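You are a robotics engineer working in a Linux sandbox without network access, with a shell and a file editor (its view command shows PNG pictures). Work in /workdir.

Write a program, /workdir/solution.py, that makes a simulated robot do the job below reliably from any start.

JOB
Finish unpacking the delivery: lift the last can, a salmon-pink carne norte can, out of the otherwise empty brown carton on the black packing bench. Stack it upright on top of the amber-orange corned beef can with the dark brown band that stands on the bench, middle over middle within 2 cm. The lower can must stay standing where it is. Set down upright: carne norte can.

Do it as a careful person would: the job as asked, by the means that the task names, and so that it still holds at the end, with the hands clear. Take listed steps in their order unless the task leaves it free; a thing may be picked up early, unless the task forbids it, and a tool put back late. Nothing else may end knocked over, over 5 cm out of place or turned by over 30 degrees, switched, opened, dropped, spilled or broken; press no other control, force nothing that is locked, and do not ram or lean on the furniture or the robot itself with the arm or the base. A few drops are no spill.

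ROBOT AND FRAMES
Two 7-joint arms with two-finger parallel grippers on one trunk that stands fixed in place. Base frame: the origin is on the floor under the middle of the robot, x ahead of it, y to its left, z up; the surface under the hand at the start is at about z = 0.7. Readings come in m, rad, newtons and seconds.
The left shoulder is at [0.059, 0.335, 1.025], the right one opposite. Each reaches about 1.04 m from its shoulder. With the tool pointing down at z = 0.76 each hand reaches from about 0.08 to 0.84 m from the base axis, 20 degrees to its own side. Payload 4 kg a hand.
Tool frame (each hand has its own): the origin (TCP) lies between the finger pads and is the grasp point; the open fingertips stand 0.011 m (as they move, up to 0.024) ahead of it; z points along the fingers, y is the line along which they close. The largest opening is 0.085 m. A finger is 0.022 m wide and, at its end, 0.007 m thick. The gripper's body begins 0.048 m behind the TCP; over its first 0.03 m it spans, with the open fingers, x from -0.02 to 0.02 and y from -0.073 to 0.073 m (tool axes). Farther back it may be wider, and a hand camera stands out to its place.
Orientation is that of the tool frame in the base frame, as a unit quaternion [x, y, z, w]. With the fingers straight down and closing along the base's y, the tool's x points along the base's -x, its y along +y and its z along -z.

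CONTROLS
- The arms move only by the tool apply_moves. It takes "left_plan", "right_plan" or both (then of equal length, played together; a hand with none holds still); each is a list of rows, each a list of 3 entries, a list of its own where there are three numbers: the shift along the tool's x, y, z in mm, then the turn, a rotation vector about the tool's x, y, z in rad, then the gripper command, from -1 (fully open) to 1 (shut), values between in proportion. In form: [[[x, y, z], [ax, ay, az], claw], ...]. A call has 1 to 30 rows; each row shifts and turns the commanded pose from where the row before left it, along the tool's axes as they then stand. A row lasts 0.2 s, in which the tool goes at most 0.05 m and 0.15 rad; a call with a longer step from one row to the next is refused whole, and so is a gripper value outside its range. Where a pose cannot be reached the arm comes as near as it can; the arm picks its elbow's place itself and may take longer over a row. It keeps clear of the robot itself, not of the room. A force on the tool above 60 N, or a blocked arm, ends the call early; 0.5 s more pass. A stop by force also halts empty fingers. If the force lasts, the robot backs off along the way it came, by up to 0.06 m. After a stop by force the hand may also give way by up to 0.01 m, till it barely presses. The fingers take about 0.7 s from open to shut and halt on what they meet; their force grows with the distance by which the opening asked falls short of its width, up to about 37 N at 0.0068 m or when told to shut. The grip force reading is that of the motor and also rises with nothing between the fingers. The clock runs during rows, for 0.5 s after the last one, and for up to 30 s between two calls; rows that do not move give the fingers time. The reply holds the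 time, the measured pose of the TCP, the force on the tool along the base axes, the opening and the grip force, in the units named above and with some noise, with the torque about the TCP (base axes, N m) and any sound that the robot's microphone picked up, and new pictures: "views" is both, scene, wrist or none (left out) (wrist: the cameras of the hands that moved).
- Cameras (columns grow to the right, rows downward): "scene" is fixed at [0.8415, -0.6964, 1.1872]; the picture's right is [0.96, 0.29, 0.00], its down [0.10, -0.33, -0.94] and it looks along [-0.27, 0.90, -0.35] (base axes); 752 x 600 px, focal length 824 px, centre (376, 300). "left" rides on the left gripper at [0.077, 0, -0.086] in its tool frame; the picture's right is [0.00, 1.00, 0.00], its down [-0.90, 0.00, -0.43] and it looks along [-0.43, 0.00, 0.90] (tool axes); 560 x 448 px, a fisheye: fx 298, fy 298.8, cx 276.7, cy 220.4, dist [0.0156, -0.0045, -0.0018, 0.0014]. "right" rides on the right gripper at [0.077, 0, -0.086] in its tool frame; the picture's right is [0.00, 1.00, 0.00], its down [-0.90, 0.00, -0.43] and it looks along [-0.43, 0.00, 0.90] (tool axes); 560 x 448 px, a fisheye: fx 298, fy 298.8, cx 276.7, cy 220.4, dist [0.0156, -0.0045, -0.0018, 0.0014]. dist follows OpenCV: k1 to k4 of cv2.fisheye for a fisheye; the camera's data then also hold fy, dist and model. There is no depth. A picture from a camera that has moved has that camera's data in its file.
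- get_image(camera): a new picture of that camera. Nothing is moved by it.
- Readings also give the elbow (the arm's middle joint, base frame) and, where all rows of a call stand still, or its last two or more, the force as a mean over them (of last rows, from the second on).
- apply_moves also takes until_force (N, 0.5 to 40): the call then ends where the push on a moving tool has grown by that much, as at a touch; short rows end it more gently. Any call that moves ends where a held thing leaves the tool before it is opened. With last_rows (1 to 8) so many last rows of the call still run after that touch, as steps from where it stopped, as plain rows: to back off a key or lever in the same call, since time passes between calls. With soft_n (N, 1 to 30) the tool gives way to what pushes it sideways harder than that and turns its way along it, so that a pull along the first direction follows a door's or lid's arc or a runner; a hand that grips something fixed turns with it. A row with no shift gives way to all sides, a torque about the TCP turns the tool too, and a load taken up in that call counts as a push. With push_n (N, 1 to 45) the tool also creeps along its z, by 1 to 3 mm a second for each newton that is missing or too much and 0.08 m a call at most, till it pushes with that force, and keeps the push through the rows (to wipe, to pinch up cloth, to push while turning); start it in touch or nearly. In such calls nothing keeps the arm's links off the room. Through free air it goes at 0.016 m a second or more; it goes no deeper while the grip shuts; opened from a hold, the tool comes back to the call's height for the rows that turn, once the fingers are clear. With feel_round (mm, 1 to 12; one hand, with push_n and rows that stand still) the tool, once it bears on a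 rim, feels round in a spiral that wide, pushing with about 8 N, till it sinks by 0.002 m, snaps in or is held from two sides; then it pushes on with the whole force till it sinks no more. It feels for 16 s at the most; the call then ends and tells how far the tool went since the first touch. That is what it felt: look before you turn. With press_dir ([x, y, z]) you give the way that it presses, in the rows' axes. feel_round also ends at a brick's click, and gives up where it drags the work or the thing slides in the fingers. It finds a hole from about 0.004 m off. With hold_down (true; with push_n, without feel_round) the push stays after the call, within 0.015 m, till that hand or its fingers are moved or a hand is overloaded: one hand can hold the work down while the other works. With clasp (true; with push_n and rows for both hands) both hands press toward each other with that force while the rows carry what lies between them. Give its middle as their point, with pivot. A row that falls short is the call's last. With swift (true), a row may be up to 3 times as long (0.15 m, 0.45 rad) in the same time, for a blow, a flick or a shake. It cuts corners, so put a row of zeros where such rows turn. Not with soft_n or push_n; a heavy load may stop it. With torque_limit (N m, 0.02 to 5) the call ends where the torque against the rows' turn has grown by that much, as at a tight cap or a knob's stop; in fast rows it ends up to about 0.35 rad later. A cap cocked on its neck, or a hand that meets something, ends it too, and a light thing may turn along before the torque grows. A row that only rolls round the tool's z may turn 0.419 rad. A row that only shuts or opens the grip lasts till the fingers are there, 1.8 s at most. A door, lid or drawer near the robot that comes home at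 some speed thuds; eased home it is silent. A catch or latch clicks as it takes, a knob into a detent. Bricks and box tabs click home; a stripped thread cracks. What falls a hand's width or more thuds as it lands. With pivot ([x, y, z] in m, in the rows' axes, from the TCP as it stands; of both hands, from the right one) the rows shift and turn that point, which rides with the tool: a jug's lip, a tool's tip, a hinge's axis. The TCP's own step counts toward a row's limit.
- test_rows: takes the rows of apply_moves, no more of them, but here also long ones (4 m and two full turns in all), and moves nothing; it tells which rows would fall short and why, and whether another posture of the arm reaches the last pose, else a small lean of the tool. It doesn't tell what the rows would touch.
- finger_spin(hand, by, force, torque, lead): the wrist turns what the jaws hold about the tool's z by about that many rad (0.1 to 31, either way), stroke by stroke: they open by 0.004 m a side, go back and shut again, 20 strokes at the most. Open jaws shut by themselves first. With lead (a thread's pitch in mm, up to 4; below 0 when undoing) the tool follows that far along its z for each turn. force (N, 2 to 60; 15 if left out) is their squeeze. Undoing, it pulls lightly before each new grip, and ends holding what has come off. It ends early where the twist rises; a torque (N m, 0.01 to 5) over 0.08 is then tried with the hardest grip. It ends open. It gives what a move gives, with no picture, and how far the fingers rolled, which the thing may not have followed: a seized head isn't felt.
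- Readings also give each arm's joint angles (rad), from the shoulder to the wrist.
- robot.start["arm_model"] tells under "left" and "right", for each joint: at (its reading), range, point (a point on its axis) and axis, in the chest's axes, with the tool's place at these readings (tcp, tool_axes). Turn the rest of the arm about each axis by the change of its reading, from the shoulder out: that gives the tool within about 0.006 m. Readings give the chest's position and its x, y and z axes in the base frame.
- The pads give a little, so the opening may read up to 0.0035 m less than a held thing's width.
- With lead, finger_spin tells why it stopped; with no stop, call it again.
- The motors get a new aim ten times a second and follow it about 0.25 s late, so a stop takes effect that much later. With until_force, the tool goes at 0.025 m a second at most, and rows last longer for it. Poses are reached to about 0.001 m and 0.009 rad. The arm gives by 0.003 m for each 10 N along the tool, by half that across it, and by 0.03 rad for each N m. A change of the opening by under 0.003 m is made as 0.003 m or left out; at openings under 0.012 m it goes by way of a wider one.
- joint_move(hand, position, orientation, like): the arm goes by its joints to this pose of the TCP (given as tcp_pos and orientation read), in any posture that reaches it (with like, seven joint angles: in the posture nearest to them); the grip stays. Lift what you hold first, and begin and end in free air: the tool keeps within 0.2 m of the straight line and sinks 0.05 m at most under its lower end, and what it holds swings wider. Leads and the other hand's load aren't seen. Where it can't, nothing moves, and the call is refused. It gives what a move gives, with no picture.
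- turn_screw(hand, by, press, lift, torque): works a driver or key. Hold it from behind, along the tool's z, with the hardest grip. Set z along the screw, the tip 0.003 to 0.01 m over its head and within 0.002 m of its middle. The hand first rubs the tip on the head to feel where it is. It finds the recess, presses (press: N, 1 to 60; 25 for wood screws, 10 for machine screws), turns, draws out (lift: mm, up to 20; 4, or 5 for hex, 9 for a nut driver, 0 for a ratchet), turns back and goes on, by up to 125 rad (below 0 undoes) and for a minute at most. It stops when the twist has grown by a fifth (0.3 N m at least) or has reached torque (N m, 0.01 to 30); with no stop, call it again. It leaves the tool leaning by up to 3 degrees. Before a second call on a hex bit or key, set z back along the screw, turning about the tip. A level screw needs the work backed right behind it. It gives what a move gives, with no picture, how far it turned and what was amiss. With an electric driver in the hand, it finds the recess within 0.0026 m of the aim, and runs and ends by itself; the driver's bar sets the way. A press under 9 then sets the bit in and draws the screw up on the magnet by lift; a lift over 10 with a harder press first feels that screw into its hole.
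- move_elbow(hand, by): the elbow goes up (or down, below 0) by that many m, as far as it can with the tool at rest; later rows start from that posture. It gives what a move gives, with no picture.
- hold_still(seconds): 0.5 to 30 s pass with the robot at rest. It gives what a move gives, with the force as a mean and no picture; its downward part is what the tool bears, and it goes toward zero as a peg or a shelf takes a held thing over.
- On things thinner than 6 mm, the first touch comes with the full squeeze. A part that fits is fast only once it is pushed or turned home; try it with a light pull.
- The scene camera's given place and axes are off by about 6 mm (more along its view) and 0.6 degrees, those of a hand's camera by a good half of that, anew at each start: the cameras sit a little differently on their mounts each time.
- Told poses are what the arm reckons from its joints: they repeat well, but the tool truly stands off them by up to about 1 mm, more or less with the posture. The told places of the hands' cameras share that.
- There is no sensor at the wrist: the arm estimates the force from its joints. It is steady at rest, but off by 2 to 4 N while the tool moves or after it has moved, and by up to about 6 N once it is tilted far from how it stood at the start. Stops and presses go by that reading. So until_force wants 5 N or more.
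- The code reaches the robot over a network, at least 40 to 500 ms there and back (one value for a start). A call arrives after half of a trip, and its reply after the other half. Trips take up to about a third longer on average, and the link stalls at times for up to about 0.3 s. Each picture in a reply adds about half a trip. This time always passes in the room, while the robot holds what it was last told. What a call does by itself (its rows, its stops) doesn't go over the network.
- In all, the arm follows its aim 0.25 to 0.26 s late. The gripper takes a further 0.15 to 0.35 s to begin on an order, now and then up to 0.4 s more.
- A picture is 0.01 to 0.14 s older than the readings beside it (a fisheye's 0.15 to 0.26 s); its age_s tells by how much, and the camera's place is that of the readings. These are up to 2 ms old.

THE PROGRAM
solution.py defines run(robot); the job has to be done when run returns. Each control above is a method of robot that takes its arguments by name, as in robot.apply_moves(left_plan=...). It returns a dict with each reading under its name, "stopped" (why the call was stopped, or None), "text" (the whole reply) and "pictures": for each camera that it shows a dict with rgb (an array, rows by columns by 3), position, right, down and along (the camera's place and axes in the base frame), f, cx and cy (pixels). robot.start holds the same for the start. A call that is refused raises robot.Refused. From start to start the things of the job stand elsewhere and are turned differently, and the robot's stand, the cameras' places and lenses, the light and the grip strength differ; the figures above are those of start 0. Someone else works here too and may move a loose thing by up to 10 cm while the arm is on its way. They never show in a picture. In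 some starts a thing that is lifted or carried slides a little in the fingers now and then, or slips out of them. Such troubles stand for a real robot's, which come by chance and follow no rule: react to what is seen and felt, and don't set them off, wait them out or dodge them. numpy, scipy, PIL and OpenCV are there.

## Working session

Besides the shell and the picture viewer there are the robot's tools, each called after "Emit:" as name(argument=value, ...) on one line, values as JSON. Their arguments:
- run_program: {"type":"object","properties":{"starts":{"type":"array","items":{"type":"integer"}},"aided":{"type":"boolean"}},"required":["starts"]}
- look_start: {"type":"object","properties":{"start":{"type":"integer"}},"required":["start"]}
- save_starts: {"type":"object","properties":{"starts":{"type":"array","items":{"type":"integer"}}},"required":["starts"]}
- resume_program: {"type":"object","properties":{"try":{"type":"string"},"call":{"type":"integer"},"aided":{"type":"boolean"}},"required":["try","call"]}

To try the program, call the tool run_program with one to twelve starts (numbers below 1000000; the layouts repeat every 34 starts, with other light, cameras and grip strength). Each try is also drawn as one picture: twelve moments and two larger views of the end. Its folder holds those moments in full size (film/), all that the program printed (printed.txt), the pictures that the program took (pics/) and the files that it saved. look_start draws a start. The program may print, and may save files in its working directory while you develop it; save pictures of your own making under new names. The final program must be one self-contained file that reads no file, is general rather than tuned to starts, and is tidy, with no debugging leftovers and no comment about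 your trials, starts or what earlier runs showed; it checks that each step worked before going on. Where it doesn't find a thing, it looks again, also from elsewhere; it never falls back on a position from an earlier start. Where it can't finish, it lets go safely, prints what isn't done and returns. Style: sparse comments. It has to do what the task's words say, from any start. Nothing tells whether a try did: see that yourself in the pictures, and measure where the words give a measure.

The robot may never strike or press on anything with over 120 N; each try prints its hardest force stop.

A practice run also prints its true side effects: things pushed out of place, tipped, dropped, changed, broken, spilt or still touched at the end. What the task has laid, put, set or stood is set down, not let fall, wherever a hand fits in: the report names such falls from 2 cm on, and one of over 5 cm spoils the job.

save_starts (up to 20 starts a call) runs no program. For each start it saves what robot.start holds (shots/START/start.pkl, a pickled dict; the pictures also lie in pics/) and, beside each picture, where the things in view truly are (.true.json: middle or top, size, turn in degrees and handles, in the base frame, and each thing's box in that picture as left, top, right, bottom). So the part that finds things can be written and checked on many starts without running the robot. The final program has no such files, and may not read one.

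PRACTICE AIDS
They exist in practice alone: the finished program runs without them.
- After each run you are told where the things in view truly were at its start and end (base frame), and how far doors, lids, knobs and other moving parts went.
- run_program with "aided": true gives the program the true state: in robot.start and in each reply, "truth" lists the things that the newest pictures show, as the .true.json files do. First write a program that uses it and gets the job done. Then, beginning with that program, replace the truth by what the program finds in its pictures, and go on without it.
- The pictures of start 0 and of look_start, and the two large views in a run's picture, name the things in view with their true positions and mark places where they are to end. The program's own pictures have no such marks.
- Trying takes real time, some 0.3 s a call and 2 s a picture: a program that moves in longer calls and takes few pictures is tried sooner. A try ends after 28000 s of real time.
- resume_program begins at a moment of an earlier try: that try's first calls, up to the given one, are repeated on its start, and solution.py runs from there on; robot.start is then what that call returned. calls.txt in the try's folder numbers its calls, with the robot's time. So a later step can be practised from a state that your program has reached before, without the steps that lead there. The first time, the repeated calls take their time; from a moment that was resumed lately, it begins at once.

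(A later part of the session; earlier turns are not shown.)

```bash
cd /workdir; md5sum solution.py; ls runs/025_start1032; cat runs/025_start1032/printed.txt | head -50; head -c 9000 runs/025_start1032/calls.txt
```

```text
012557f950a915af49f8900bc4e7ab95  solution.py
calls.txt
film
film.png
pics
printed.txt
solution.py
Not done: the carne norte can is not stacked, as every attempt to bring it over failed.
1 6.1 s joint_move
2 8.4 s apply_moves
3 13.3 s joint_move
4 13.6 s get_image
5 13.9 s get_image
6 19.3 s joint_move
7 23.9 s joint_move
8 24.1 s get_image
9 24.5 s get_image
10 24.9 s get_image
11 32.8 s apply_moves
12 33.0 s get_image
13 33.4 s get_image
14 39.2 s apply_moves
15 39.4 s get_image
16 47.5 s apply_moves
17 47.7 s get_image
18 51.5 s apply_moves
19 51.7 s get_image
20 52.2 s get_image
21 54.8 s apply_moves
22 58.9 s apply_moves
23 59.2 s get_image
24 60.8 s apply_moves
25 67.6 s apply_moves
26 70.7 s apply_moves
27 73.1 s apply_moves
28 75.4 s apply_moves
29 78.3 s apply_moves
30 83.2 s joint_move
31 84.9 s apply_moves
32 88.6 s joint_move
33 88.9 s get_image
34 89.2 s get_image
35 89.6 s get_image
36 97.5 s apply_moves
37 97.7 s get_image
38 98.0 s get_image
39 104.2 s apply_moves
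40 104.5 s get_image
41 112.6 s apply_moves
42 112.8 s get_image
43 116.6 s apply_moves
44 116.8 s get_image
45 117.3 s get_image
46 120.1 s apply_moves
47 124.2 s apply_moves
48 124.5 s get_image
49 126.7 s apply_moves
50 129.5 s apply_moves
51 132.2 s apply_moves
52 134.5 s apply_moves
53 134.7 s get_image
54 135.1 s get_image
55 137.0 s apply_moves
56 141.9 s joint_move
57 143.7 s apply_moves
58 145.4 s joint_move
59 145.6 s get_image
60 146.0 s get_image
61 146.3 s get_image
62 154.2 s apply_moves
63 160.9 s apply_moves
64 167.6 s apply_moves
65 168.8 s apply_moves
66 171.1 s apply_moves
67 174.4 s apply_moves
68 178.3 s apply_moves
69 181.8 s apply_moves
70 185.0 s apply_moves
71 187.9 s apply_moves
72 189.6 s apply_moves
73 193.1 s joint_move
74 193.4 s get_image
75 193.7 s get_image
76 194.1 s get_image
77 200.8 s apply_moves
78 207.5 s apply_moves
79 214.2 s apply_moves
80 215.8 s apply_moves
81 218.3 s apply_moves
82 221.4 s apply_moves
83 223.8 s apply_moves
84 227.9 s apply_moves
85 232.8 s joint_move
86 235.8 s apply_moves
87 237.5 s apply_moves
88 239.8 s joint_move
89 240.1 s get_image
90 240.4 s get_image
91 240.8 s get_image
92 246.9 s apply_moves
93 253.7 s apply_moves
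94 260.4 s apply_moves
95 261.5 s apply_moves
96 263.8 s apply_moves
97 267.1 s apply_moves
98 269.8 s apply_moves
99 275.6 s apply_moves
100 278.0 s apply_moves
101 280.3 s apply_moves
102 284.4 s apply_moves
103 289.3 s joint_move
104 291.1 s apply_moves
105 294.6 s joint_move
106 294.9 s get_image
107 295.2 s get_image
108 295.6 s get_image
109 302.3 s apply_moves
110 309.0 s apply_moves
111 315.7 s apply_moves
112 316.9 s apply_moves
113 319.2 s apply_moves
114 321.9 s apply_moves
115 326.2 s apply_moves
116 331.1 s joint_move
117 334.1 s apply_moves
118 335.8 s apply_moves
119 340.4 s joint_move
120 340.6 s get_image
121 341.0 s get_image
122 341.3 s get_image
123 348.1 s apply_moves
124 354.9 s apply_moves
125 361.6 s apply_moves
126 362.7 s apply_moves
127 365.2 s apply_moves
128 367.5 s apply_moves
129 371.8 s apply_moves
130 376.8 s joint_move
131 379.5 s apply_moves
132 381.2 s apply_moves
133 386.0 s joint_move
134 386.2 s get_image
135 386.6 s get_image
136 386.9 s get_image
137 393.3 s apply_moves
138 400.0 s apply_moves
139 406.7 s apply_moves
140 408.0 s apply_moves
141 410.5 s apply_moves
142 413.8 s apply_moves
143 418.8 s apply_moves
144 423.1 s apply_moves
145 425.6 s apply_moves
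146 428.0 s apply_moves
147 431.5 s apply_moves
148 436.4 s joint_move
149 438.2 s apply_moves
150 442.9 s joint_move
151 443.1 s get_image
152 443.4 s get_image
153 443.8 s get_image
154 451.1 s apply_moves
155 451.3 s get_image
156 451.7 s get_image
157 455.8 s apply_moves
158 456.0 s get_image
159 464.0 s apply_moves
160 464.2 s get_image
161 468.0 s apply_moves
162 468.2 s get_image
163 468.7 s get_image
164 471.4 s apply_moves
165 473.5 s apply_moves
166 477.1 s apply_moves
167 480.0 s apply_moves
168 481.7 s apply_moves
169 483.6 s joint_move
170 488.5 s joint_move
171 488.7 s get_image
172 489.1 s get_image
173 489.4 s get_image
174 494.9 s apply_moves
175 495.2 s get_image
176 495.5 s get_image
177 495.9 s get_image
178 504.8 s apply_moves
179 511.5 s apply_moves
180 518.2 s apply_moves
181 519.3 s apply_moves
182 521.9 s apply_moves
183 523.6 s apply_moves
184 526.3 s apply_moves
185 528.7 s apply_moves
186 533.1 s apply_moves
187 535.5 s apply_moves
188 537.8 s apply_moves
189 541.9 s apply_moves
190 547.0 s joint_move
191 548.7 s apply_moves
192 555.0 s joint_move
193 555.3 s get_image
194 555.6 s get_image
195 556.0 s get_image
196 563.9 s apply_moves
197 570.7 s apply_moves
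198 577.4 s apply_moves
199 578.5 s apply_moves
200 580.8 s apply_moves
201 583.5 s apply_moves
202 590.3 s apply_moves
203 594.4 s apply_moves
204 599.3 s joint_move
205 602.2 s apply_moves
206 604.0 s apply_moves
207 609.1 s joint_move
208 609.4 s get_image
209 609.7 s get_image
210 610.1 s get_image
211 617.4 s apply_moves
212 624.1 s apply_moves
213 630.8 s apply_moves
214 632.0 s apply_moves
215 634.5 s apply_moves
216 636.9 s apply_moves
217 641.0 s apply_moves
218 645.9 s joint_move
219 648.9 s apply_moves
220 650.6 s apply_moves
221 654.7 s joint_move
222 654.9 s get_image
223 655.3 s get_image
224 655.6 s get_image
225 662.8 s apply_moves
226 669.5 s apply_moves
227 676.2 s apply_moves
228 677.4 s apply_moves
229 679.9 s apply_moves
230 682.6 s apply_moves
231 687.2 s apply_moves
232 689.6 s apply_moves
233 692.1 s apply_moves
234 694.9 s apply_moves
235 698.5 s apply_moves
236 703.4 s joint_move
237 705.1 s apply_moves
238 710.2 s joint_move
239 710.6 s get_image
240 710.9 s get_image
241 711.3 s get_image
242 718.7 s apply_moves
243 718.9 s get_image
244 719.2 s get_image
245 723.4 s apply_moves
246 723.6 s get_image
247 731.8 s apply_moves
248 732.1 s get_image
249 735.8 s apply_moves
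250 736.0 s get_image
251 736.5 s get_image
252 739.1 s apply_moves
253 741.2 s apply_moves
254 744.7 s apply_moves
255 747.6 s apply_moves
256 749.4 s apply_moves
257 751.4 s joint_move
258 756.3 s joint_move
259 756.5 s get_image
260 756.9 s get_image
261 757.2 s get_image
262 764.5 s apply_moves
263 764.7 s get_image
264 765.0 s get_image
265 769.1 s apply_moves
266 769.4 s get_image
267 777.4 s apply_moves
268 777.6 s get_image
269 781.4 s apply_moves
270 781.6 s get_image
271 782.1 s get_image
272 784.8 s apply_moves
273 787.3 s apply_moves
274 790.8 s apply_moves
```

```bash
cd /workdir; cat dev/p6_job.py
```

```text
# ---------------------------------------------------------------- the job

class Unfinished(Exception):
    pass


Fallen = namedtuple("Fallen", "middle axis")


class Job:
    LOOKOUTS = [(0.64, 0.2, 1.1, 0.0), (0.5, 0.16, 1.1, 0.0), (0.72, 0.16, 1.14, -0.3), (0.5, 0.4, 1.12, -0.6)]
    OFFSETS = np.array([(0, 0), (-2.5, 0), (2.5, 0), (0, 2.5), (0, -2.5), (0, 0)]) / 1000

    def __init__(self, robot):
        self.rig = Rig(robot)
        self.cans, self.standing = [], []
        self.carton = self.cardboard = self.beef = None
        self.hand = self.origin = None
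        self.yaw = self.tilt = None  # the hand's turn over the lower can, and the lean at which its load hangs plumb
        self.foot = self.lid_bias = None  # the held can's foot in the tool frame; the camera's error on its lid
        self.aim = self.aim_from_side = None  # the lower can's lid, as each hand's camera sees it
        self.wary = True  # the lower can has yet to be seen again where it was sighted

    @property
    def other(self):
        return HANDS[self.hand == "left"]

    # Looking

    def note(self, views, slack=0.012):
        """Enter the lids in these views; returns the cans that they show."""
        shown = []
        for view in views:
            for point in standing_lids(view):
                ray = unit(point - view.place)
                misses = [np.linalg.norm(unit(can.top - view.place) - ray) + can.gone for can in self.cans]
                if misses and min(misses) < slack + 0.4 * slack / np.linalg.norm(point - view.place):
                    can = self.cans[np.argmin(misses)]
                else:
                    can = Can(on_level(view, point, BENCH + HEIGHT))
                    self.cans.append(can)
                can.add(view, point)
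                shown += [can] * (can not in shown)
            adjust(self.rig.cameras, self.cans)
        return shown

    def choose(self, cans, kind):
        def odds(can):
            packed = self.carton is not None and self.carton.contains(can.top)
            one_sided = np.ptp([view.told_place for view, _ in can.sightings], axis=0).max() < 0.05
            return can.share(kind) + (packed if kind == "carne" else -packed) - 0.55 * one_sided

        likely = [can for can in cans if odds(can) > 0.45]
        return max(likely, key=lambda can: odds(can) * len(can.sightings), default=None)

    def lookout(self, hand, number):
        x, y, z, yaw = self.LOOKOUTS[number]
        return np.array([x, y * SIDE[hand], z]), tool_axes(yaw * SIDE[hand], 0.49)

    def begin(self):
        """Note the first pictures, then turn both hands so that their cameras ride on the far side."""
        rig = self.rig
        self.note([View(n, rig.reading["pictures"][n], rig.reading, rig.cameras[n]) for n in rig.cameras], 0.03)
        for hand, side in SIDE.items():
            rig.swing(hand, np.array([0.55, 0.25 * side, 1.08]), tool_axes(-side * np.pi / 2, 0.0))
        self.note([rig.view(hand) for hand in HANDS], 0.03)

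    def survey(self):
        """Find the carton and both cans. Returns the carne norte can: a Can if it is upright, else a Fallen."""
        rig, views, shown = self.rig, [], []
        for hand in HANDS:
            if rig.opening[hand] < OPENING:
                rig.grip(hand, WIDEST)
            rig.swing(hand, *self.lookout(hand, 0))
        for number in range(len(self.LOOKOUTS)):
            if number:
                rig.go({hand: [self.lookout(hand, number)] for hand in HANDS})
            latest = [rig.view(name) for name in rig.cameras]
            views += latest[:2]
            shown += [can for can in self.note(latest, 0.018) if can not in shown]
            carton = Carton(views)
            if carton.score > 0.2:
                self.carton = carton
            self.standing, self.beef = shown, self.choose(shown, "beef")
            carne = self.carton and self.find_carne(latest)
            if carne and self.beef:
                self.cardboard = Cardboard(views + latest[2:], self.carton)
                return carne
        missing = "carton" if not self.carton else "standing corned beef can" if carne else "carne norte can"
        raise Unfinished(f"no {missing} is in sight")

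    def find_carne(self, views):
        can = self.choose(self.standing, "carne")
        if can is None:
            score, middle, axis = lying_carne(views)
            return Fallen(middle + self.carton.floor_under(middle) * UP, axis) if score > 0.55 else None
        can.stands_on = BENCH + self.carton.floor_under(can.top)
        adjust(self.rig.cameras, self.cans)
        upended = can.votes.count("upended carne") > can.votes.count("carne")
        return Fallen(can.top - HEIGHT / 2 * UP, -UP) if upended else can

    def forget(self, spot):
        for can in self.cans:
            can.gone |= apart(can.top, spot) < RADIUS

    def obstacles(self, around):
        others = [can for can in self.standing if not can.gone and apart(can.top, around) > 1.5 * RADIUS]
        return Obstacles(self.carton, self.cardboard, others)

    def pick(self, hands, places, axes, merit, allowed):
        """The number of the best pose within reach; the nearer hand that reaches it becomes the working hand."""
        rig = self.rig
        merits = [np.where(allowed & rig.reaches(hand, places, axes), merit, -np.inf)
                  - 1e-5 * rig.stretch(hand, places, axes) for hand in hands]
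        which, best = np.unravel_index(np.argmax(merits), np.shape(merits))
        if merits[which][best] == -np.inf:
            raise Unfinished("no hand can get at it")
        self.hand = hands[which]
        return best

    # Taking the can

    def plan_grip(self, top, hands):
        """The deepest, most upright grip that the arm reaches with room around the hand."""
        depths = [0.008, 0.012, 0.016, 0.02, 0.025]
        yaw, tilt, depth = grid(np.radians(np.arange(-75, 76, 5)), np.radians(np.arange(10, 56)), depths).T
        places, axes = top - depth[:, None] * UP, tool_axes(yaw, tilt)
        gap = self.obstacles(top).hand_gap(places, axes)
        room = np.minimum(gap, 0.011) + 3 * np.minimum(gap - 0.004, 0)
        merit = room + 0.3 * depth - 0.006 * tilt - 0.0005 * np.abs(yaw)
        best = self.pick(hands, places, axes, merit, gap > -0.008)
        self.tilt, self.foot = tilt[best], (top - HEIGHT * UP - places[best]) @ axes[best]
        return places[best] - top, axes[best]

    def sight(self, can, top):
        """Where the hand's camera now sees the can's lid, which was at top, or None."""
        view = self.rig.view(self.hand)
        lid = lid_near(view, top)
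        if lid is None:
            return None
        if apart(on_level(view, lid, top[2]), can.top) < 0.002:
            can.add(view, lid)
            adjust(self.rig.cameras, self.cans)
            lid = view.place + view.axes @ can.sightings[-1][1]
        return on_level(view, lid, can.top[2])

    def approach(self, can):
        """Bring the open fingers round the can, looking again on the way. Returns its lid, or None if it has moved."""
        rig, hand, other = self.rig, self.hand, self.other
        offset, axes = self.plan_grip(can.top, [hand])
        rig.opening[hand] = OPENING
        above = [rig.within(hand, can.top + offset + rise * UP, axes) for rise in (0.28, 0.21)]
        top = self.sight(can, can.top) if rig.go({hand: above, other: [self.lookout(other, 3)]}) else None
        if top is None:
            return None
        offset, axes = self.plan_grip(top, [hand])
        for rises, step in (((0.19, 0.06), 0.015), ((0.03, 0), 0.01)):
            path = [rig.within(hand, top + offset + rise * UP, axes) for rise in rises]
            seen = self.sight(can, top) if rig.go({hand: path}, step=step, until_force=10) else None
            if seen is None or apart(seen, top) > 0.005:
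                return None
            top = seen
        return top

    def grasp(self, middle, axis):
        """Shut the fingers on the can and draw it from under any flap. False if they don't hold it."""
        rig, hand = self.rig, self.hand
        place, axes = rig.pose(hand)
        rig.grip(hand, 0)
        shift = self.obstacles(middle).way_free(middle, axis) * (middle[2] < BENCH + HEIGHT)
        self.origin = place + shift, axes
        if shift.any() and rig.holds(hand):
            path = [(place + way + 0.004 * UP, axes) for way in (0, shift)]
            return rig.go({hand: path}, step=0.005, until_force=10) and rig.holds(hand)
        return rig.holds(hand)

    def take(self, top):
        """Grasp the can whose lid is at top, and note how it sits in the fingers."""
        rig = self.rig
        lid = lid_near(rig.view(self.hand), top)
        self.lid_bias = np.zeros(3) if lid is None else np.clip(lid - top, -0.003, 0.003)
        place, axes = rig.pose(self.hand)
        self.foot = (top - HEIGHT * UP - place) @ axes * [1, 0, 1]
        return self.grasp(top - HEIGHT / 2 * UP, UP)

    def follow_slide(self, view):
        """Take up how far the lid has slid between the fingers."""
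        axes, expected = self.rig.pose(self.hand)[1], self.foot_place() + HEIGHT * UP
        lids = (lid_near(view, expected - sag * UP, 0.02) for sag in (0, 0.02, 0.04))
        lid = next((lid for lid in lids if lid is not None), None)
        if lid is not None:
            slide = (lid - self.lid_bias - expected) @ axes
            if abs(slide[1]) < 0.003 + 0.1 * np.linalg.norm(slide):
                self.foot = self.foot + slide * [1, 0, 1]

    # Carrying it

    def raise_foot(self, height):
        rig, hand = self.rig, self.hand
        return rig.rise(hand, height - (rig.pose(hand)[1] @ self.foot)[2]) and rig.holds(hand)

    def lift(self):
        """Raise the held can and bring it clear of the carton. False if it is lost or hangs only by its rim."""
        rig, hand = self.rig, self.hand
        packed = self.carton.contains(self.foot_place())
        if not self.raise_foot(CROSS if packed else self.aim[2] + HOVER):
            return False
        self.follow_slide(rig.view(hand))
        place, axes = rig.pose(hand)
        if self.foot_place()[2] + HEIGHT < place[2] - 0.005:
            return False
        return not packed or rig.go({hand: [(place - 0.13 * self.carton.axes[:, 0], axes)]}, step=0.025, rest=0)

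    def plan_place(self):
        """The hand's yaw over the lower can, and a pose behind it from which the camera sees past a held can."""
        hand, top, axes = self.hand, self.beef.top, tool_axes(0.0, self.tilt)
        camera, foot = axes @ CAMERA, axes @ self.foot
        lid_edge = foot + [RADIUS, 0, HEIGHT] - camera
        drop = LOOK - foot[2] + camera[2] - top[2]
        back = camera[0] - foot[0] + max(lid_edge[0], 0) * drop / -lid_edge[2] + RADIUS + 0.015
        yaws = np.radians(np.arange(-80, 81, 5))
        axes = tool_axes(yaws, np.full_like(yaws, self.tilt))
        places = top - axes @ self.foot
        looks = places - back * level(yaws) + (LOOK - top[2]) * UP
        stretch = np.array([self.rig.stretch(hand, p, axes) for p in (places, looks)])
        spare = np.minimum(stretch - REACH[0], REACH[1] - 0.02 - stretch).min(0)
        gap = np.minimum(spare + 0.015, self.obstacles(top).hand_gap(places, axes))
        best = np.argmax(100 * np.minimum(gap, 0.015) - np.abs(yaws - 0.5 * heading(top - self.rig.shoulder[hand])))
        return yaws[best], (looks[best], axes[best])

    def side_pose(self):
        """The free hand's pose for a view of the stack from the side, along the line on which the fingers close."""
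        target, yaw, options = self.beef.top + 0.02 * UP, self.yaw, []
        for swing in sorted(np.radians(np.arange(-40, 41, 5)), key=abs):
            camera = target + 0.27 * level(yaw + swing + SIDE[self.other] * np.pi / 2) + 0.3 * UP
            along = unit(target - camera)
            right = np.cross(along, level(yaw + swing))
            z = np.cos(CAMERA_PITCH) * along + np.sin(CAMERA_PITCH) * level(yaw + swing)
            axes = np.column_stack([np.cross(right, z), right, z])
            options.append((camera - axes @ CAMERA, axes))
        return max(options, key=lambda pose: min(self.rig.stretch(self.other, *pose), REACH[0]))

    def sight_beef(self):
        """Sight the lower can's lid closely, with the working hand from above and with the other from the side."""
        rig, hand, other = self.rig, self.hand, self.other
        for _ in range(5):
            self.raise_foot(LOOK - 0.01)
            self.yaw, look = self.plan_place()
            if not rig.go({hand: [look], other: [self.side_pose()]}, step=0.025):
                continue
            views = [rig.view(hand), rig.view(other)]
            shown = self.note(views)
            lids = [level_lid(view, self.beef.top, 0.01) for view in views]
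            if self.beef in shown and lids[0] is not None:
                self.wary = not rig.holds(hand) or apart(lids[0], self.aim) > 0.003
                self.aim, self.aim_from_side = lids
                return
            self.find_beef(shown)
        raise Unfinished("the corned beef can could not be sighted closely")

    def find_beef(self, shown):
        rig = self.rig
        for number in (None, 3, 1, 0):
            if number is not None:
                rig.go({self.other: [self.lookout(self.other, number)]})
                shown = self.note([rig.view(self.other), rig.view("scene")], 0.018)
            beef = self.choose(shown, "beef")
            if beef:
                self.standing = [can for can in self.standing if can is not self.beef] + [beef]
                self.beef = beef
                return
        raise Unfinished("the corned beef can is no longer in sight")

    def beef_in_place(self, view):
        """The lower can's lid in this view from the side, or None if it is not where it was sighted."""
        lid = None if self.aim_from_side is None else level_lid(view, self.aim_from_side, 0.012)
        return lid if lid is not None and apart(lid, self.aim_from_side) < 0.004 else None

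    def plan_carry(self):
        """The lowest free way for the held can to just over the lower can, as poses of the hand."""
        (start, axes), (end, end_axes) = self.rig.pose(self.hand), self.foot_pose(self.aim + HOVER * UP)
        obstacles = self.obstacles(self.aim)
        for rise, bend in itertools.product((0, 0.04, 0.08), (2, 10, 19)):
            top = self.rig.within(self.hand, np.append(start[:2], max(start[2], end[2] + rise)), axes)
            level_way = list(zip(*between([top, (np.append(end[:2], top[0][2]), end_axes)], 21)))
            path = [top, level_way[bend], (end, end_axes)]
            places, turned = between(path, 12)
            sagging = obstacles.can_gap(places + turned @ self.foot + 0.02 * UP, UP)
            gap = np.minimum(sagging, obstacles.hand_gap(places, turned))
            if gap.min() > min(0.015, gap[0] - 0.002, gap[-1] - 0.002):
                break
        return path

    def carry(self):
        """Bring the held can over the lower can. False if it is lost or the lower can may have been moved."""
        rig, hand, other = self.rig, self.hand, self.other
        if not (rig.holds(hand) and rig.go({hand: self.plan_carry()}, step=0.025)
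                and rig.go({other: [self.side_pose()]})):
            return False
        self.follow_slide(rig.view(hand))
        lid = self.beef_in_place(rig.view(other))
        if lid is not None:
            self.aim_from_side = lid
        return lid is not None or not self.wary

    # Stacking it

    def foot_pose(self, point, lean=0.0):
        axes = tool_axes(self.yaw, self.tilt + lean)
        return point - axes @ self.foot, axes

    def foot_place(self):
        place, axes = self.rig.pose(self.hand)
        return place + axes @ self.foot

    def line_up(self):
        """Hold the can plumb over the lower one: its lid is seen from above, its foot from the side."""
        rig, hand = self.rig, self.hand
        if not (self.raise_foot(self.aim[2] + 0.03)
                and rig.go({hand: [self.foot_pose(self.aim + 0.03 * UP)]}, step=0.01, until_force=10)):
            return False
        self.follow_slide(rig.view(hand))
        if self.aim_from_side is None:
            return rig.holds(hand)
        view = rig.view(self.other)
        if self.wary and self.beef_in_place(view) is None:
            return False
        foot = foot_near(view, self.foot_place())
        if foot is not None:
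            axes = rig.pose(hand)[1]
            forward, across = np.cross(UP, axes[:, 1]), level(heading(view.place - foot) + np.pi / 2)
            swing = ((foot - self.aim_from_side) - (self.foot_place() - self.aim)) @ across / (forward @ across)
            swing *= swing ** 2 / (swing ** 2 + 0.001 ** 2)
            self.foot = self.foot + swing * forward @ axes
            self.tilt -= swing / HEIGHT
        return rig.holds(hand)

    def touch_down(self, spot, lean=0.0):
        """Lower the can gently; returns how far its foot is then under the rim's level, or None if nothing bears it."""
        self.rig.go({self.hand: [self.foot_pose(spot - 0.014 * UP, lean)]}, step=0.002, until_force=5)
        borne = self.rig.reading["stopped"] and self.rig.holds(self.hand)
        return spot[2] - self.foot_place()[2] if borne else None

    def hook_in(self, offset):
        """Dip one edge of the foot inside the lower can's rim, draw it against the rim, straighten and set down.

        Returns whether the foot sank in, or None if nothing bears the can."""
        rig, hand, lean = self.rig, self.hand, 0.16
        sideways = rig.pose(hand)[1][:, 1]
        forward = np.cross(UP, sideways)
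        spot = self.aim + offset[0] * forward + offset[1] * sideways
        if not rig.settle(hand, *self.foot_pose(spot + 0.004 * forward + 0.016 * UP, lean), 0.0008, step=0.005):
            return None
        first = self.touch_down(spot + 0.004 * forward, lean)
        if first is None:
            return None
        rig.go({hand: [self.foot_pose(self.foot_place() + 0.0008 * UP, lean)]})
        hooked = np.append((spot - 0.0015 * forward)[:2], self.foot_place()[2])
        rig.go({hand: [self.foot_pose(hooked, lean)]}, step=0.0015)
        rig.go({hand: [self.foot_pose(hooked - k * NEST * UP, lean * (1 - k)) for k in (0.25, 0.5, 0.75, 1)]})
        last = self.touch_down(spot - 0.0007 * forward)
        return None if last is None else last > max(first + 0.002, 0.0003)

    def seat(self):
        """Set the held can down on the lower one, inside its rim if it will go. False if it finds no support."""
        for offset in self.OFFSETS:
            sank = self.hook_in(offset) if self.line_up() else None
            if sank is None:
                return False
            if sank:
                self.aim = np.append(self.foot_place()[:2], self.aim[2])
                break
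        return True

    def let_go(self):
        self.rig.grip(self.hand, OPENING)
        self.rig.rise(self.hand, self.rig.pose(self.hand)[0][2] + 0.09)

    def stacked_lid(self):
        """The upper can's lid, if it stands on the lower can."""
        expected = self.aim + (HEIGHT - NEST) * UP
        for hand in (self.hand, self.other):
            view = self.rig.view(hand)
            lid = lid_near(view, expected, 0.03)
            if lid is not None and abs(lid[2] - expected[2]) < 0.02:
                return on_level(view, lid, expected[2])
        return None

    def take_again(self, top):
        offset, axes = self.plan_grip(top, [self.hand])
        path = [(top + offset + rise * UP, axes) for rise in (0.09, 0)]
        origin = self.origin
        taken = self.rig.go({self.hand: path}, step=0.01, until_force=8) and self.take(top)
        self.origin = origin
        return taken

    def stack(self):
        """Set the held can on the lower one and check it; one left askew is seated anew. False if it is lost."""
        for tries_left in range(5, -1, -1):
            if (self.carry() and self.seat()) or not self.rig.holds(self.hand):
                self.let_go()
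                top = self.stacked_lid()
                if top is None:
                    return False
                if apart(top, self.aim) < (0.0035 if tries_left > 2 else 0.015):
                    return True
                if not self.take_again(top):
                    return False
            self.sight_beef()
        raise Unfinished("it found no seat on the corned beef can")

    # Righting it after a fall

    def plan_rescue(self, middle, axis):
        """A grip on the fallen can, best from the side of its lid: only then can it be stood up at once."""
        lying = axis[2] == 0
        yaws = heading(axis) + np.pi * np.arange(-1, 2) if lying else np.radians(np.arange(-90, 91, 15))
        skews, rolls = (np.linspace(-0.36, 0.36, 5),) * 2 if lying else ([0], [0])
        tilts, shifts = np.radians(np.arange(-54, 55, 4)), np.linspace(-0.033, 0.033, 7)
        yaw, skew, tilt, roll, shift = grid(yaws[np.abs(yaws) < 2], skews, tilts, rolls, shifts).T
        axes = turn(roll[:, None] * level(yaw + skew)) @ tool_axes(yaw + skew, tilt)
        lidward = -axes[..., 2] @ axis
        places = middle + shift[:, None] * axis + (0.003 + 0.02 * np.abs(roll))[:, None] * UP
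        gap = self.obstacles(middle).hand_gap(places, axes)
        spare = (shift - 0.025 * lidward) * np.sign(lidward)
        merit = 100 * np.minimum(gap, 0.006) + 400 * np.minimum(gap, 0) + (lidward > 0.35) - np.abs(lidward - 0.6)
        merit -= np.abs(roll) + np.abs(skew) + 10 * np.abs(spare)
        allowed = (gap > -0.01) & (np.abs(shift - 0.019 * lidward) < 0.041) & (np.abs(yaw + skew) < 1.8)
        best = self.pick(HANDS, places, axes, merit, allowed)
        return places[best], axes[best]

    def plan_rest(self, middle, axis, place, axes):
        """The pose that puts the held can on a free spot: upright, or else lying with its lid toward the robot."""
        held, (ax, _, az) = (middle - place) @ axes * [1, 0, 1], axis @ axes
        plumb = np.arctan2(ax, -az)
        x, y, yaw, stands = grid(np.arange(-0.36, -0.21, 0.02), np.arange(-0.08, 0.13, 0.02),
                                 np.radians(np.arange(-100, 101, 10)), [0, abs(plumb) < 1.25]).T
        spots = self.carton.middle + np.column_stack([x, y, np.where(stands, HEIGHT / 2, RADIUS)]) @ self.carton.axes.T
        turned = tool_axes(yaw, plumb - (1 - stands) * np.sign(plumb) * np.pi / 2)
        places = spots - turned @ held
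        obstacles, ends = self.obstacles(middle), turned @ axes.T @ axis
        room, gap = obstacles.can_gap(spots, ends), obstacles.hand_gap(places, turned)
        merit = 5 * stands + 20 * np.minimum(room, 0.08) + 50 * np.minimum(gap, 0.02) - apart(spots, middle)
        merit -= 0.1 * np.abs(yaw - yaw_of(axes)) + 0.5 * np.maximum(ends[:, 0], 0)
        way = np.min([obstacles.distance(middle + k * (spots - middle)) for k in np.linspace(0.3, 0.9, 7)], 0)
        merit += 20 * np.clip(way, 0, 0.07)
        best = self.pick([self.hand], places, turned, merit, (gap > 0.002) & (room > 0.02))
        return places[best], turned[best]

    def plan_flight(self, middle, axis, taken, goal):
        """The lowest free way for the can that was taken at one pose to over the goal, as poses of the hand."""
        (place, axes), obstacles = taken, self.obstacles(middle)
        start = self.rig.pose(self.hand)
        halfway = (start[0] + goal[0]) / 2, tool_axes((yaw_of(axes) + yaw_of(goal[1])) / 2, 0.0)
        for height in BENCH + np.arange(0.085, 0.32, 0.025):
            path = [self.rig.within(self.hand, np.append(p[:2], height), a) for p, a in (start, halfway, goal)]
            places, turned = between(path, 8)
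            carried = turned @ axes.T
            as_taken = obstacles.can_gap(places + carried @ (middle - place), carried @ axis)
            dangling = obstacles.can_gap(places - 0.06 * UP, UP)
            if np.min([as_taken, dangling, obstacles.hand_gap(places, turned)]) > 0.01:
                break
        return path

    def lower(self, place, axes, force):
        """Come down to the pose from above, stopping at a touch. False if it was not reached."""
        heights = np.linspace(self.rig.pose(self.hand)[0][2], place[2], 4)[1:]
        path = [self.rig.within(self.hand, np.append(place[:2], z), axes) for z in heights]
        return self.rig.go({self.hand: path}, step=0.005, until_force=force)

    def set_down(self, place, axes):
        self.lower(place - 0.02 * UP, axes, 6)
        self.let_go()

    def rescue(self, middle, axis):
        """Stand the fallen can up on the bench, or lay it so that the next grip can."""
        rig = self.rig
        place, axes = self.plan_rescue(middle, axis)
        hand, other = self.hand, self.other
        rig.opening[hand] = OPENING
        above = rig.within(hand, np.append(place[:2], 1.02), tool_axes(yaw_of(axes), 0.0))
        if not (rig.go({hand: [above], other: [self.lookout(other, 3)]})
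                and self.lower(place, axes, 10) and self.grasp(middle, axis)):
            return
        goal = self.plan_rest(middle, axis, place, axes)
        path = self.plan_flight(middle, axis, (place, axes), goal)
        if rig.rise(hand, path[0][0][2]) and rig.go({hand: path[1:]}, step=0.025) and rig.holds(hand):
            self.set_down(*goal)

    def put_back(self):
        """Set the held can down where it was taken or, if the way there is barred, where it is."""
        rig, hand = self.rig, self.hand
        place, axes = self.origin
        over = place + (CROSS - BENCH) * UP
        entering = self.carton.contains(place) and not self.carton.contains(rig.pose(hand)[0])
        path = [rig.within(hand, spot, axes) for spot in [over - 0.13 * self.carton.axes[:, 0]] * entering + [over]]
        if not (rig.rise(hand, over[2]) and rig.go({hand: path}, step=0.02)):
            place, axes = np.append(rig.pose(hand)[0][:2], place[2]), rig.pose(hand)[1]
        if rig.holds(hand):
            self.set_down(place, axes)

    # The whole job

    def work(self):
        self.begin()
        for _ in range(15):
            can = self.survey()
            if isinstance(can, Fallen):
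                self.forget(can.middle)
                self.rescue(*can)
            else:
                self.plan_grip(can.top, HANDS)
                self.sight_beef()
                top = self.approach(can)
                self.forget(can.top)
                if top is not None and self.take(top) and self.lift() and self.stack():
                    return
            self.withdraw()
        raise Unfinished("every attempt to bring it over failed")

    def withdraw(self):
        if self.hand is not None:
            if self.rig.holds(self.hand):
                self.put_back()
            self.rig.rise(self.hand, 1.02)


def run(robot):
    job = Job(robot)
    try:
        job.work()
        print("Done: the carne norte can stands on the corned beef can.")
    except (Unfinished, robot.Refused) as reason:
        print(f"Not done: the carne norte can is not stacked, as {reason}.")
    with suppress(robot.Refused):
        job.withdraw()
```

View /workdir/runs/025_start1032/film.png

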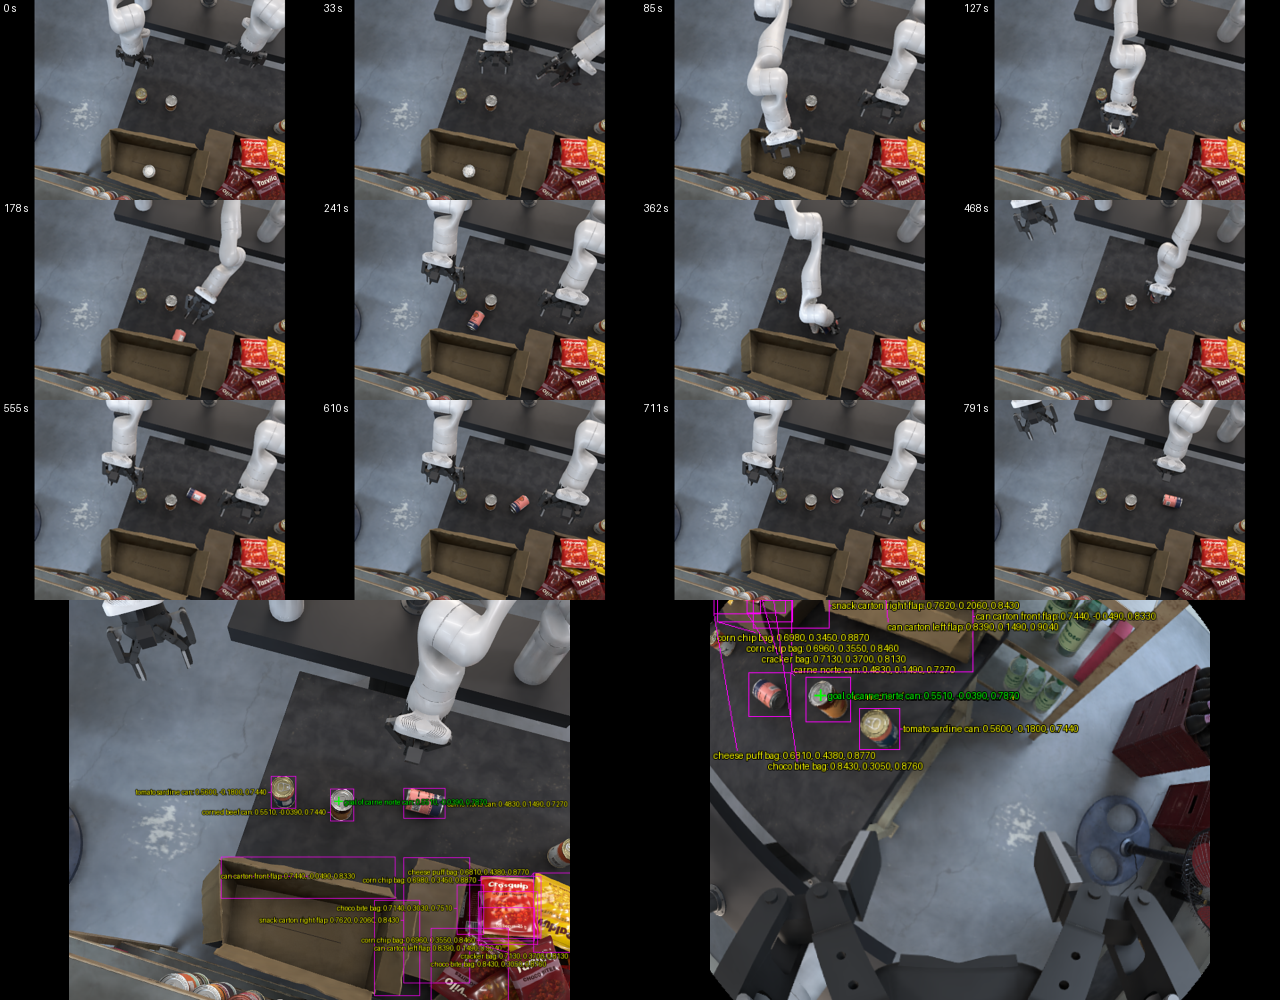

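```bash
cd /workdir; ls runs/025_start1032/pics | grep png | tr '\n' ' '; ls runs/025_start1032/film; cat dev/debug.py; cat dev/rep2.sh; cat dev/trace.py
```

```text
000_left.png 000_right.png 000_scene.png 006_left.png 007_right.png 011_left.png 012_right.png 014_scene.png 017_right.png 018_left.png 021_right.png 024_right.png 026_right.png 027_right.png 031_right.png 046_left.png 047_right.png 048_scene.png 051_right.png 052_left.png 055_right.png 058_right.png 060_right.png 061_right.png 065_right.png 072_right.png 073_left.png 079_left.png 080_right.png 081_scene.png 099_left.png 100_right.png 101_scene.png 117_left.png 118_right.png 119_scene.png 137_left.png 138_right.png 139_scene.png 153_left.png 154_right.png 155_scene.png 169_left.png 170_right.png 171_scene.png 188_left.png 189_right.png 190_scene.png 192_left.png 193_right.png 195_left.png 197_left.png 200_left.png 201_left.png 209_left.png 210_right.png 211_scene.png 213_left.png 214_right.png 215_scene.png 233_left.png 234_right.png 235_scene.png 249_left.png 250_right.png 251_scene.png 264_left.png 265_right.png 266_scene.png 282_left.png 283_right.png 284_scene.png 286_left.png 287_right.png 289_left.png 291_left.png 293_left.png 294_left.png 303_left.png 304_right.png 305_scene.png 307_left.png 308_right.png 310_left.png 312_left.png 314_left.png 315_left.png 00_0s.png
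01_33s.png
02_85s.png
03_127s.png
04_178s.png
05_241s.png
06_362s.png
07_468s.png
08_555s.png
09_610s.png
10_711s.png
11_791s.png


# ---- dev only
import re, pickle, traceback, builtins, time
_out = open('out.txt', 'w')
_T, _LOG, _depth = {}, [], [0]
np.set_printoptions(suppress=True, precision=1, linewidth=200)
def _p(*a): builtins.print(*a, file=_out, flush=True)
def _true(n):
    t = _T.get(n)
    return None if t is None else np.array(t['centre'])
def _state():
    c, b = _T.get('carne norte can'), _T.get('corned beef can')
    return '' if not c or not b else '%s t%s b %s' % (np.round(1000 * np.array(c['centre'])).astype(int), c['tilt'], np.round(1000 * np.array(b['centre'][:2])).astype(int))
class _Spy:
    def __init__(s, robot):
        s.r, s.start, s.Refused, s.n = robot, robot.start, robot.Refused, 0
        s.note('start', robot.start)
    def note(s, tag, r):
        for t in r.get('truth', []): _T[t['name']] = t
        _LOG.append((tag, {k: v for k, v in r.items() if k != 'text'}))
    def get_image(s, **k):
        r = s.r.get_image(**k); s.n += 1; s.note('%s%d' % (_where[-1], s.n), r); return r
    def joint_move(s, **k):
        try: r = s.r.joint_move(**k)
        except s.Refused as e: _p('   joint_move refused', e); raise
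        s.n += 1; s.note('move%d' % s.n, r); return r
    def apply_moves(s, **k):
        r = s.r.apply_moves(**k); s.n += 1; s.note('move%d' % s.n, r)
        if r['stopped'] and _where[-1] != 'touch_down' and not (_where[-1] == 'lower' and k.get('until_force') == 6 and 'force' in r['stopped'][:50]): _p('   stop in', _where[-1], 'call', s.n, r['stopped'][11:70], [(r[h + '_tcp_pos'], r[h + '_force']) for h in HANDS if h in r['stopped'][:40]])
        return r
_where = ['top']
def _wrap(name, more=None):
    f = getattr(Job, name)
    def g(self, *a, **k):
        _where.append(name)
        try: r = f(self, *a, **k)
        finally: _where.pop()
        try: extra = more(self, r, *a) if more else r
        except Exception as e: extra = repr(e)
        _p('%3d %5.0fs' % (self.rig.robot.n, self.rig.reading.get('clock', 0)), name, re.sub(r'array|np.float64|[(),]', '', str(extra)), '|', _state())
        return r
    setattr(Job, name, g)
def _err(p, n, dz=0.044):
    t = _true(n)
    return (p * 1000) if t is None or p is None else (p - t - dz * UP) * 1000
_wrap('survey', lambda s, r: (('FALLEN', _err(r.middle, 'carne norte can', 0), r.axis) if isinstance(r, Fallen) else _err(r.top, 'carne norte can'), _err(s.beef.top, 'corned beef can'), round(s.carton.score, 2), [(c.top[:2].round(2).tolist(), ''.join((v or '-')[0] for v in c.votes)) for c in s.cans]))
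_wrap('plan_grip', lambda s, r, *a: (s.hand, round(np.degrees(heading(r[1][:, 2]))), round(np.degrees(s.tilt)), r[0][2].round(3).item(), s.obstacles(a[0]).hand_gap((a[0] + r[0])[None], r[1][None]) * 1000))
_wrap('approach', lambda s, r, *a: r is not None); _wrap('find_beef'); _wrap('seat'); _wrap('stack'); _wrap('take_again'); _wrap('put_back'); _wrap('rescue'); _wrap('lower')
for _n in ('plan_rescue', 'plan_rest'): _wrap(_n, lambda s, r, *a: (s.hand, r[0] * 1000, round(np.degrees(yaw_of(r[1]))), round(np.degrees(np.arcsin(r[1][2, 0])))))
_wrap('plan_flight', lambda s, r, *a: r[0][0][2].round(3))
_wrap('take', lambda s, r, *a: (r, _err(a[0], 'carne norte can'), s.lid_bias * 1000, s.rig.reading[s.hand + '_grip_width']))
_wrap('sight_beef', lambda s, r: (round(np.degrees(s.yaw)), _err(s.aim, 'corned beef can'), s.aim_from_side is not None and _err(s.aim_from_side, 'corned beef can')))
_wrap('carry', lambda s, r: (r, s.aim_from_side is not None and _err(s.aim_from_side, 'corned beef can')))
_wrap('plan_carry', lambda s, r: [(p * 1000).round().tolist() for p, _ in r])
_wrap('follow_slide', lambda s, r, *a: s.foot * 1000); _wrap('lift', lambda s, r: (r, s.foot * 1000))
_wrap('line_up', lambda s, r: (r, s.foot * 1000, round(np.degrees(s.tilt), 1)))
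_wrap('touch_down', lambda s, r, *a: r and round(r * 1000, 1)); _wrap('hook_in')
_wrap('stacked_lid', lambda s, r: r is not None and (r - s.aim) * 1000)
_go = Rig.go
def _go2(s, paths, *a, **k):
    ok = _go(s, paths, *a, **k)
    if not ok and not s.reading['stopped']: _p('   short in', _where[-1], s.robot.n, [(h, (1000 * (s.pose(h)[0] - p[-1][0])).round().tolist(), np.round(s.reading[h + '_joint angles'], 2).tolist()) for h, p in paths.items() if p])
    return ok
Rig.go = _go2
_run = run
def run(robot):
    spy = _Spy(robot)
    try: _run(spy)
    except Exception:
        _p(traceback.format_exc()); raise
    finally:
        pickle.dump(_LOG, open('log.pkl', 'wb'))
#!/bin/sh
cd /workdir; for d in runs/$1_*; do echo "== $d"; grep -v -E "plan_grip|approach True|follow_slide|seat True|hook_in True|stack |lower |rescue None|touch_down|take True|carry True|line_up True|s survey \[" $d/out.txt | sed -e 's/\[\[0\..*|/|/' -e 's/  */ /g' -e 's/ b \[.*//' | cut -c1-${2:-170}; done
import sys,pickle,numpy as np
from scipy.spatial.transform import Rotation as Rot
np.set_printoptions(suppress=True,precision=1,linewidth=200)
L=pickle.load(open(f'runs/{sys.argv[1]}/log.pkl','rb')); h=sys.argv[2]; last=None
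for i,(tag,r) in enumerate(L):
    if h+'_tcp_pos' in r: last=r
    if not int(sys.argv[3])<=i<=int(sys.argv[4]): continue
    p=np.array(last[h+'_tcp_pos']); R=Rot.from_quat(last[h+'_orientation']).as_matrix()
    c=[t for t in r.get('truth',[]) if t['name']=='carne norte can']
    print(tag,list(r.get('pictures',{})),p*1000,'tilt %.1f'%np.degrees(np.arccos(-R[2,2])),last[h+'_force'],last[h+'_grip_width'],last[h+'_grasp_force'],(r.get('stopped') or '')[:18],*([(np.array(c[0]['centre'])-p)@R*1000,c[0]['tilt']] if c else []))
```

```bash
cd /workdir; cat dev/p1_base.py; ls dev
```

```text
"""Lift the carne norte can out of its carton and stack it on the corned beef can."""
import itertools
from collections import namedtuple
from contextlib import suppress

import cv2
import numpy as np
from scipy.ndimage import binary_opening, distance_transform_edt, gaussian_filter, map_coordinates, maximum_filter
from scipy.optimize import least_squares
from scipy.spatial.transform import Rotation

HANDS = ("left", "right")
SIDE = {"left": 1, "right": -1}
UP = np.array([0.0, 0.0, 1.0])
BENCH = 0.7
RADIUS, HEIGHT = 0.0263, 0.088
NEST = 0.004  # how far a can's foot sinks into the rim of the can below
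WIDEST, OPENING = 0.085, 0.075
CAMERA, CAMERA_PITCH = np.array([0.077, 0.0, -0.086]), 0.445
WRIST, REACH = 0.3095, (0.33, 0.731)  # wrist behind the TCP, and its range from the shoulder
UPPER_ARM, FOREARM = 0.421, 0.3145
POSTURE = [0.1, 0.4, -0.2, 1.3, 0.15, 1.3, 0.5]  # elbow up, with room left at every joint
HOVER = 0.055  # the carried can's foot over the lower can's lid
LOOK, CROSS = BENCH + 0.205, BENCH + 0.228  # its height while the lower can is sighted, and over the carton


# ---------------------------------------------------------------- geometry

def unit(v):
    v = np.asarray(v, float)
    return v / np.linalg.norm(v, axis=-1, keepdims=True)


def turn(vector):
    return Rotation.from_rotvec(vector).as_matrix()


def level(angle):
    return np.stack([np.cos(angle), np.sin(angle), np.zeros_like(angle)], -1)


def heading(v):
    return np.arctan2(v[1], v[0])


def apart(a, b):
    return np.linalg.norm((np.asarray(a) - b)[..., :2], axis=-1)


def grid(*axes):
    return np.array(list(itertools.product(*axes)), float)


def tool_axes(yaw, tilt):
    """Fingers lean from straight down toward yaw and close level; the camera rides on top."""
    z = np.sin(tilt)[..., None] * level(yaw) - np.cos(tilt)[..., None] * UP
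    y = level(yaw - np.pi / 2)
    return np.stack([np.cross(y, z), y, z], -1)


def yaw_of(axes):
    return heading(np.cross(UP, axes[:, 1]))


def hand_parts(opening):
    """Convex parts of the hand, each as spheres (x, y, z, radius) in the tool frame."""
    half, tip = opening / 2, 0.024 - 0.013 * (opening / WIDEST) ** 2
    parts = [
        grid([0], [0], np.arange(-0.125, -0.33, -0.008), [0.038]),
        grid([-0.02, 0.02], [-0.038, 0.038], [-0.05, -0.105], [0]),
        grid([-0.056, -0.035], [-0.018, 0.018], [-0.128, -0.116, -0.104, -0.092], [0]),
        grid([0.072, 0.099], [-0.014, 0.014], [-0.12, -0.092], [0]),
        grid([0.045, 0.08], [-0.047, 0.047], [-0.17, -0.143], [0]),
    ]
    links = [(half, tip - 0.04), (half + 0.031, tip - 0.048), (0.069, -0.065), (0.07, -0.095), (0.012, -0.075)]
    for s in (-1, 1):
        parts.append(grid([-0.011, 0.011], [s * half, s * (half + 0.009)], [tip, tip - 0.02, tip - 0.04], [0]))
        parts.append(np.array([(x, s * y, z, 0) for x in (-0.018, 0.018) for y, z in links]))
    return parts


def between(poses, count):
    """Places and axes at even steps from each of these poses to the next."""
    steps = [(a + k * (b - a), start @ turn(k * Rotation.from_matrix(start.T @ end).as_rotvec()))
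             for (a, start), (b, end) in zip(poses, poses[1:]) for k in np.linspace(0, 1, count)]
    return [np.array(column) for column in zip(*steps)]


def tool_pose(reading, hand):
    return np.array(reading[hand + "_tcp_pos"]), Rotation.from_quat(reading[hand + "_orientation"]).as_matrix()


aided1.py
build.sh
cal.pkl
cam.py
clean_v1.py
data.py
debug.py
ed.py
exp_drop.py
exp_hook.py
exp_paths.py
exp_slip.py
flap.py
geom.py
head.py
joints.py
kin.py
labels.pkl
lying_a.pkl
m0.png
m1.png
m2.png
mont.py
mont2.py
old_p6.txt
p1_base.py
p2_view.py
p3_cans.py
p4_carton.py
p5_rig.py
p6_job.py
rep.sh
rep2.sh
show.py
sol_before_exp.py
summ.py
summ2.py
t1.py
t10.py
t11.py
t12.py
t13.py
t14.py
t15.py
t16.py
t17.py
t18.py
t19.py
t2.py
t20.py
t21.py
t22.py
t23.py
t24.py
t3.py
t4.py
t5.py
t6.py
t7.py
t8.py
t9.py
trace.py
v1
v2
```

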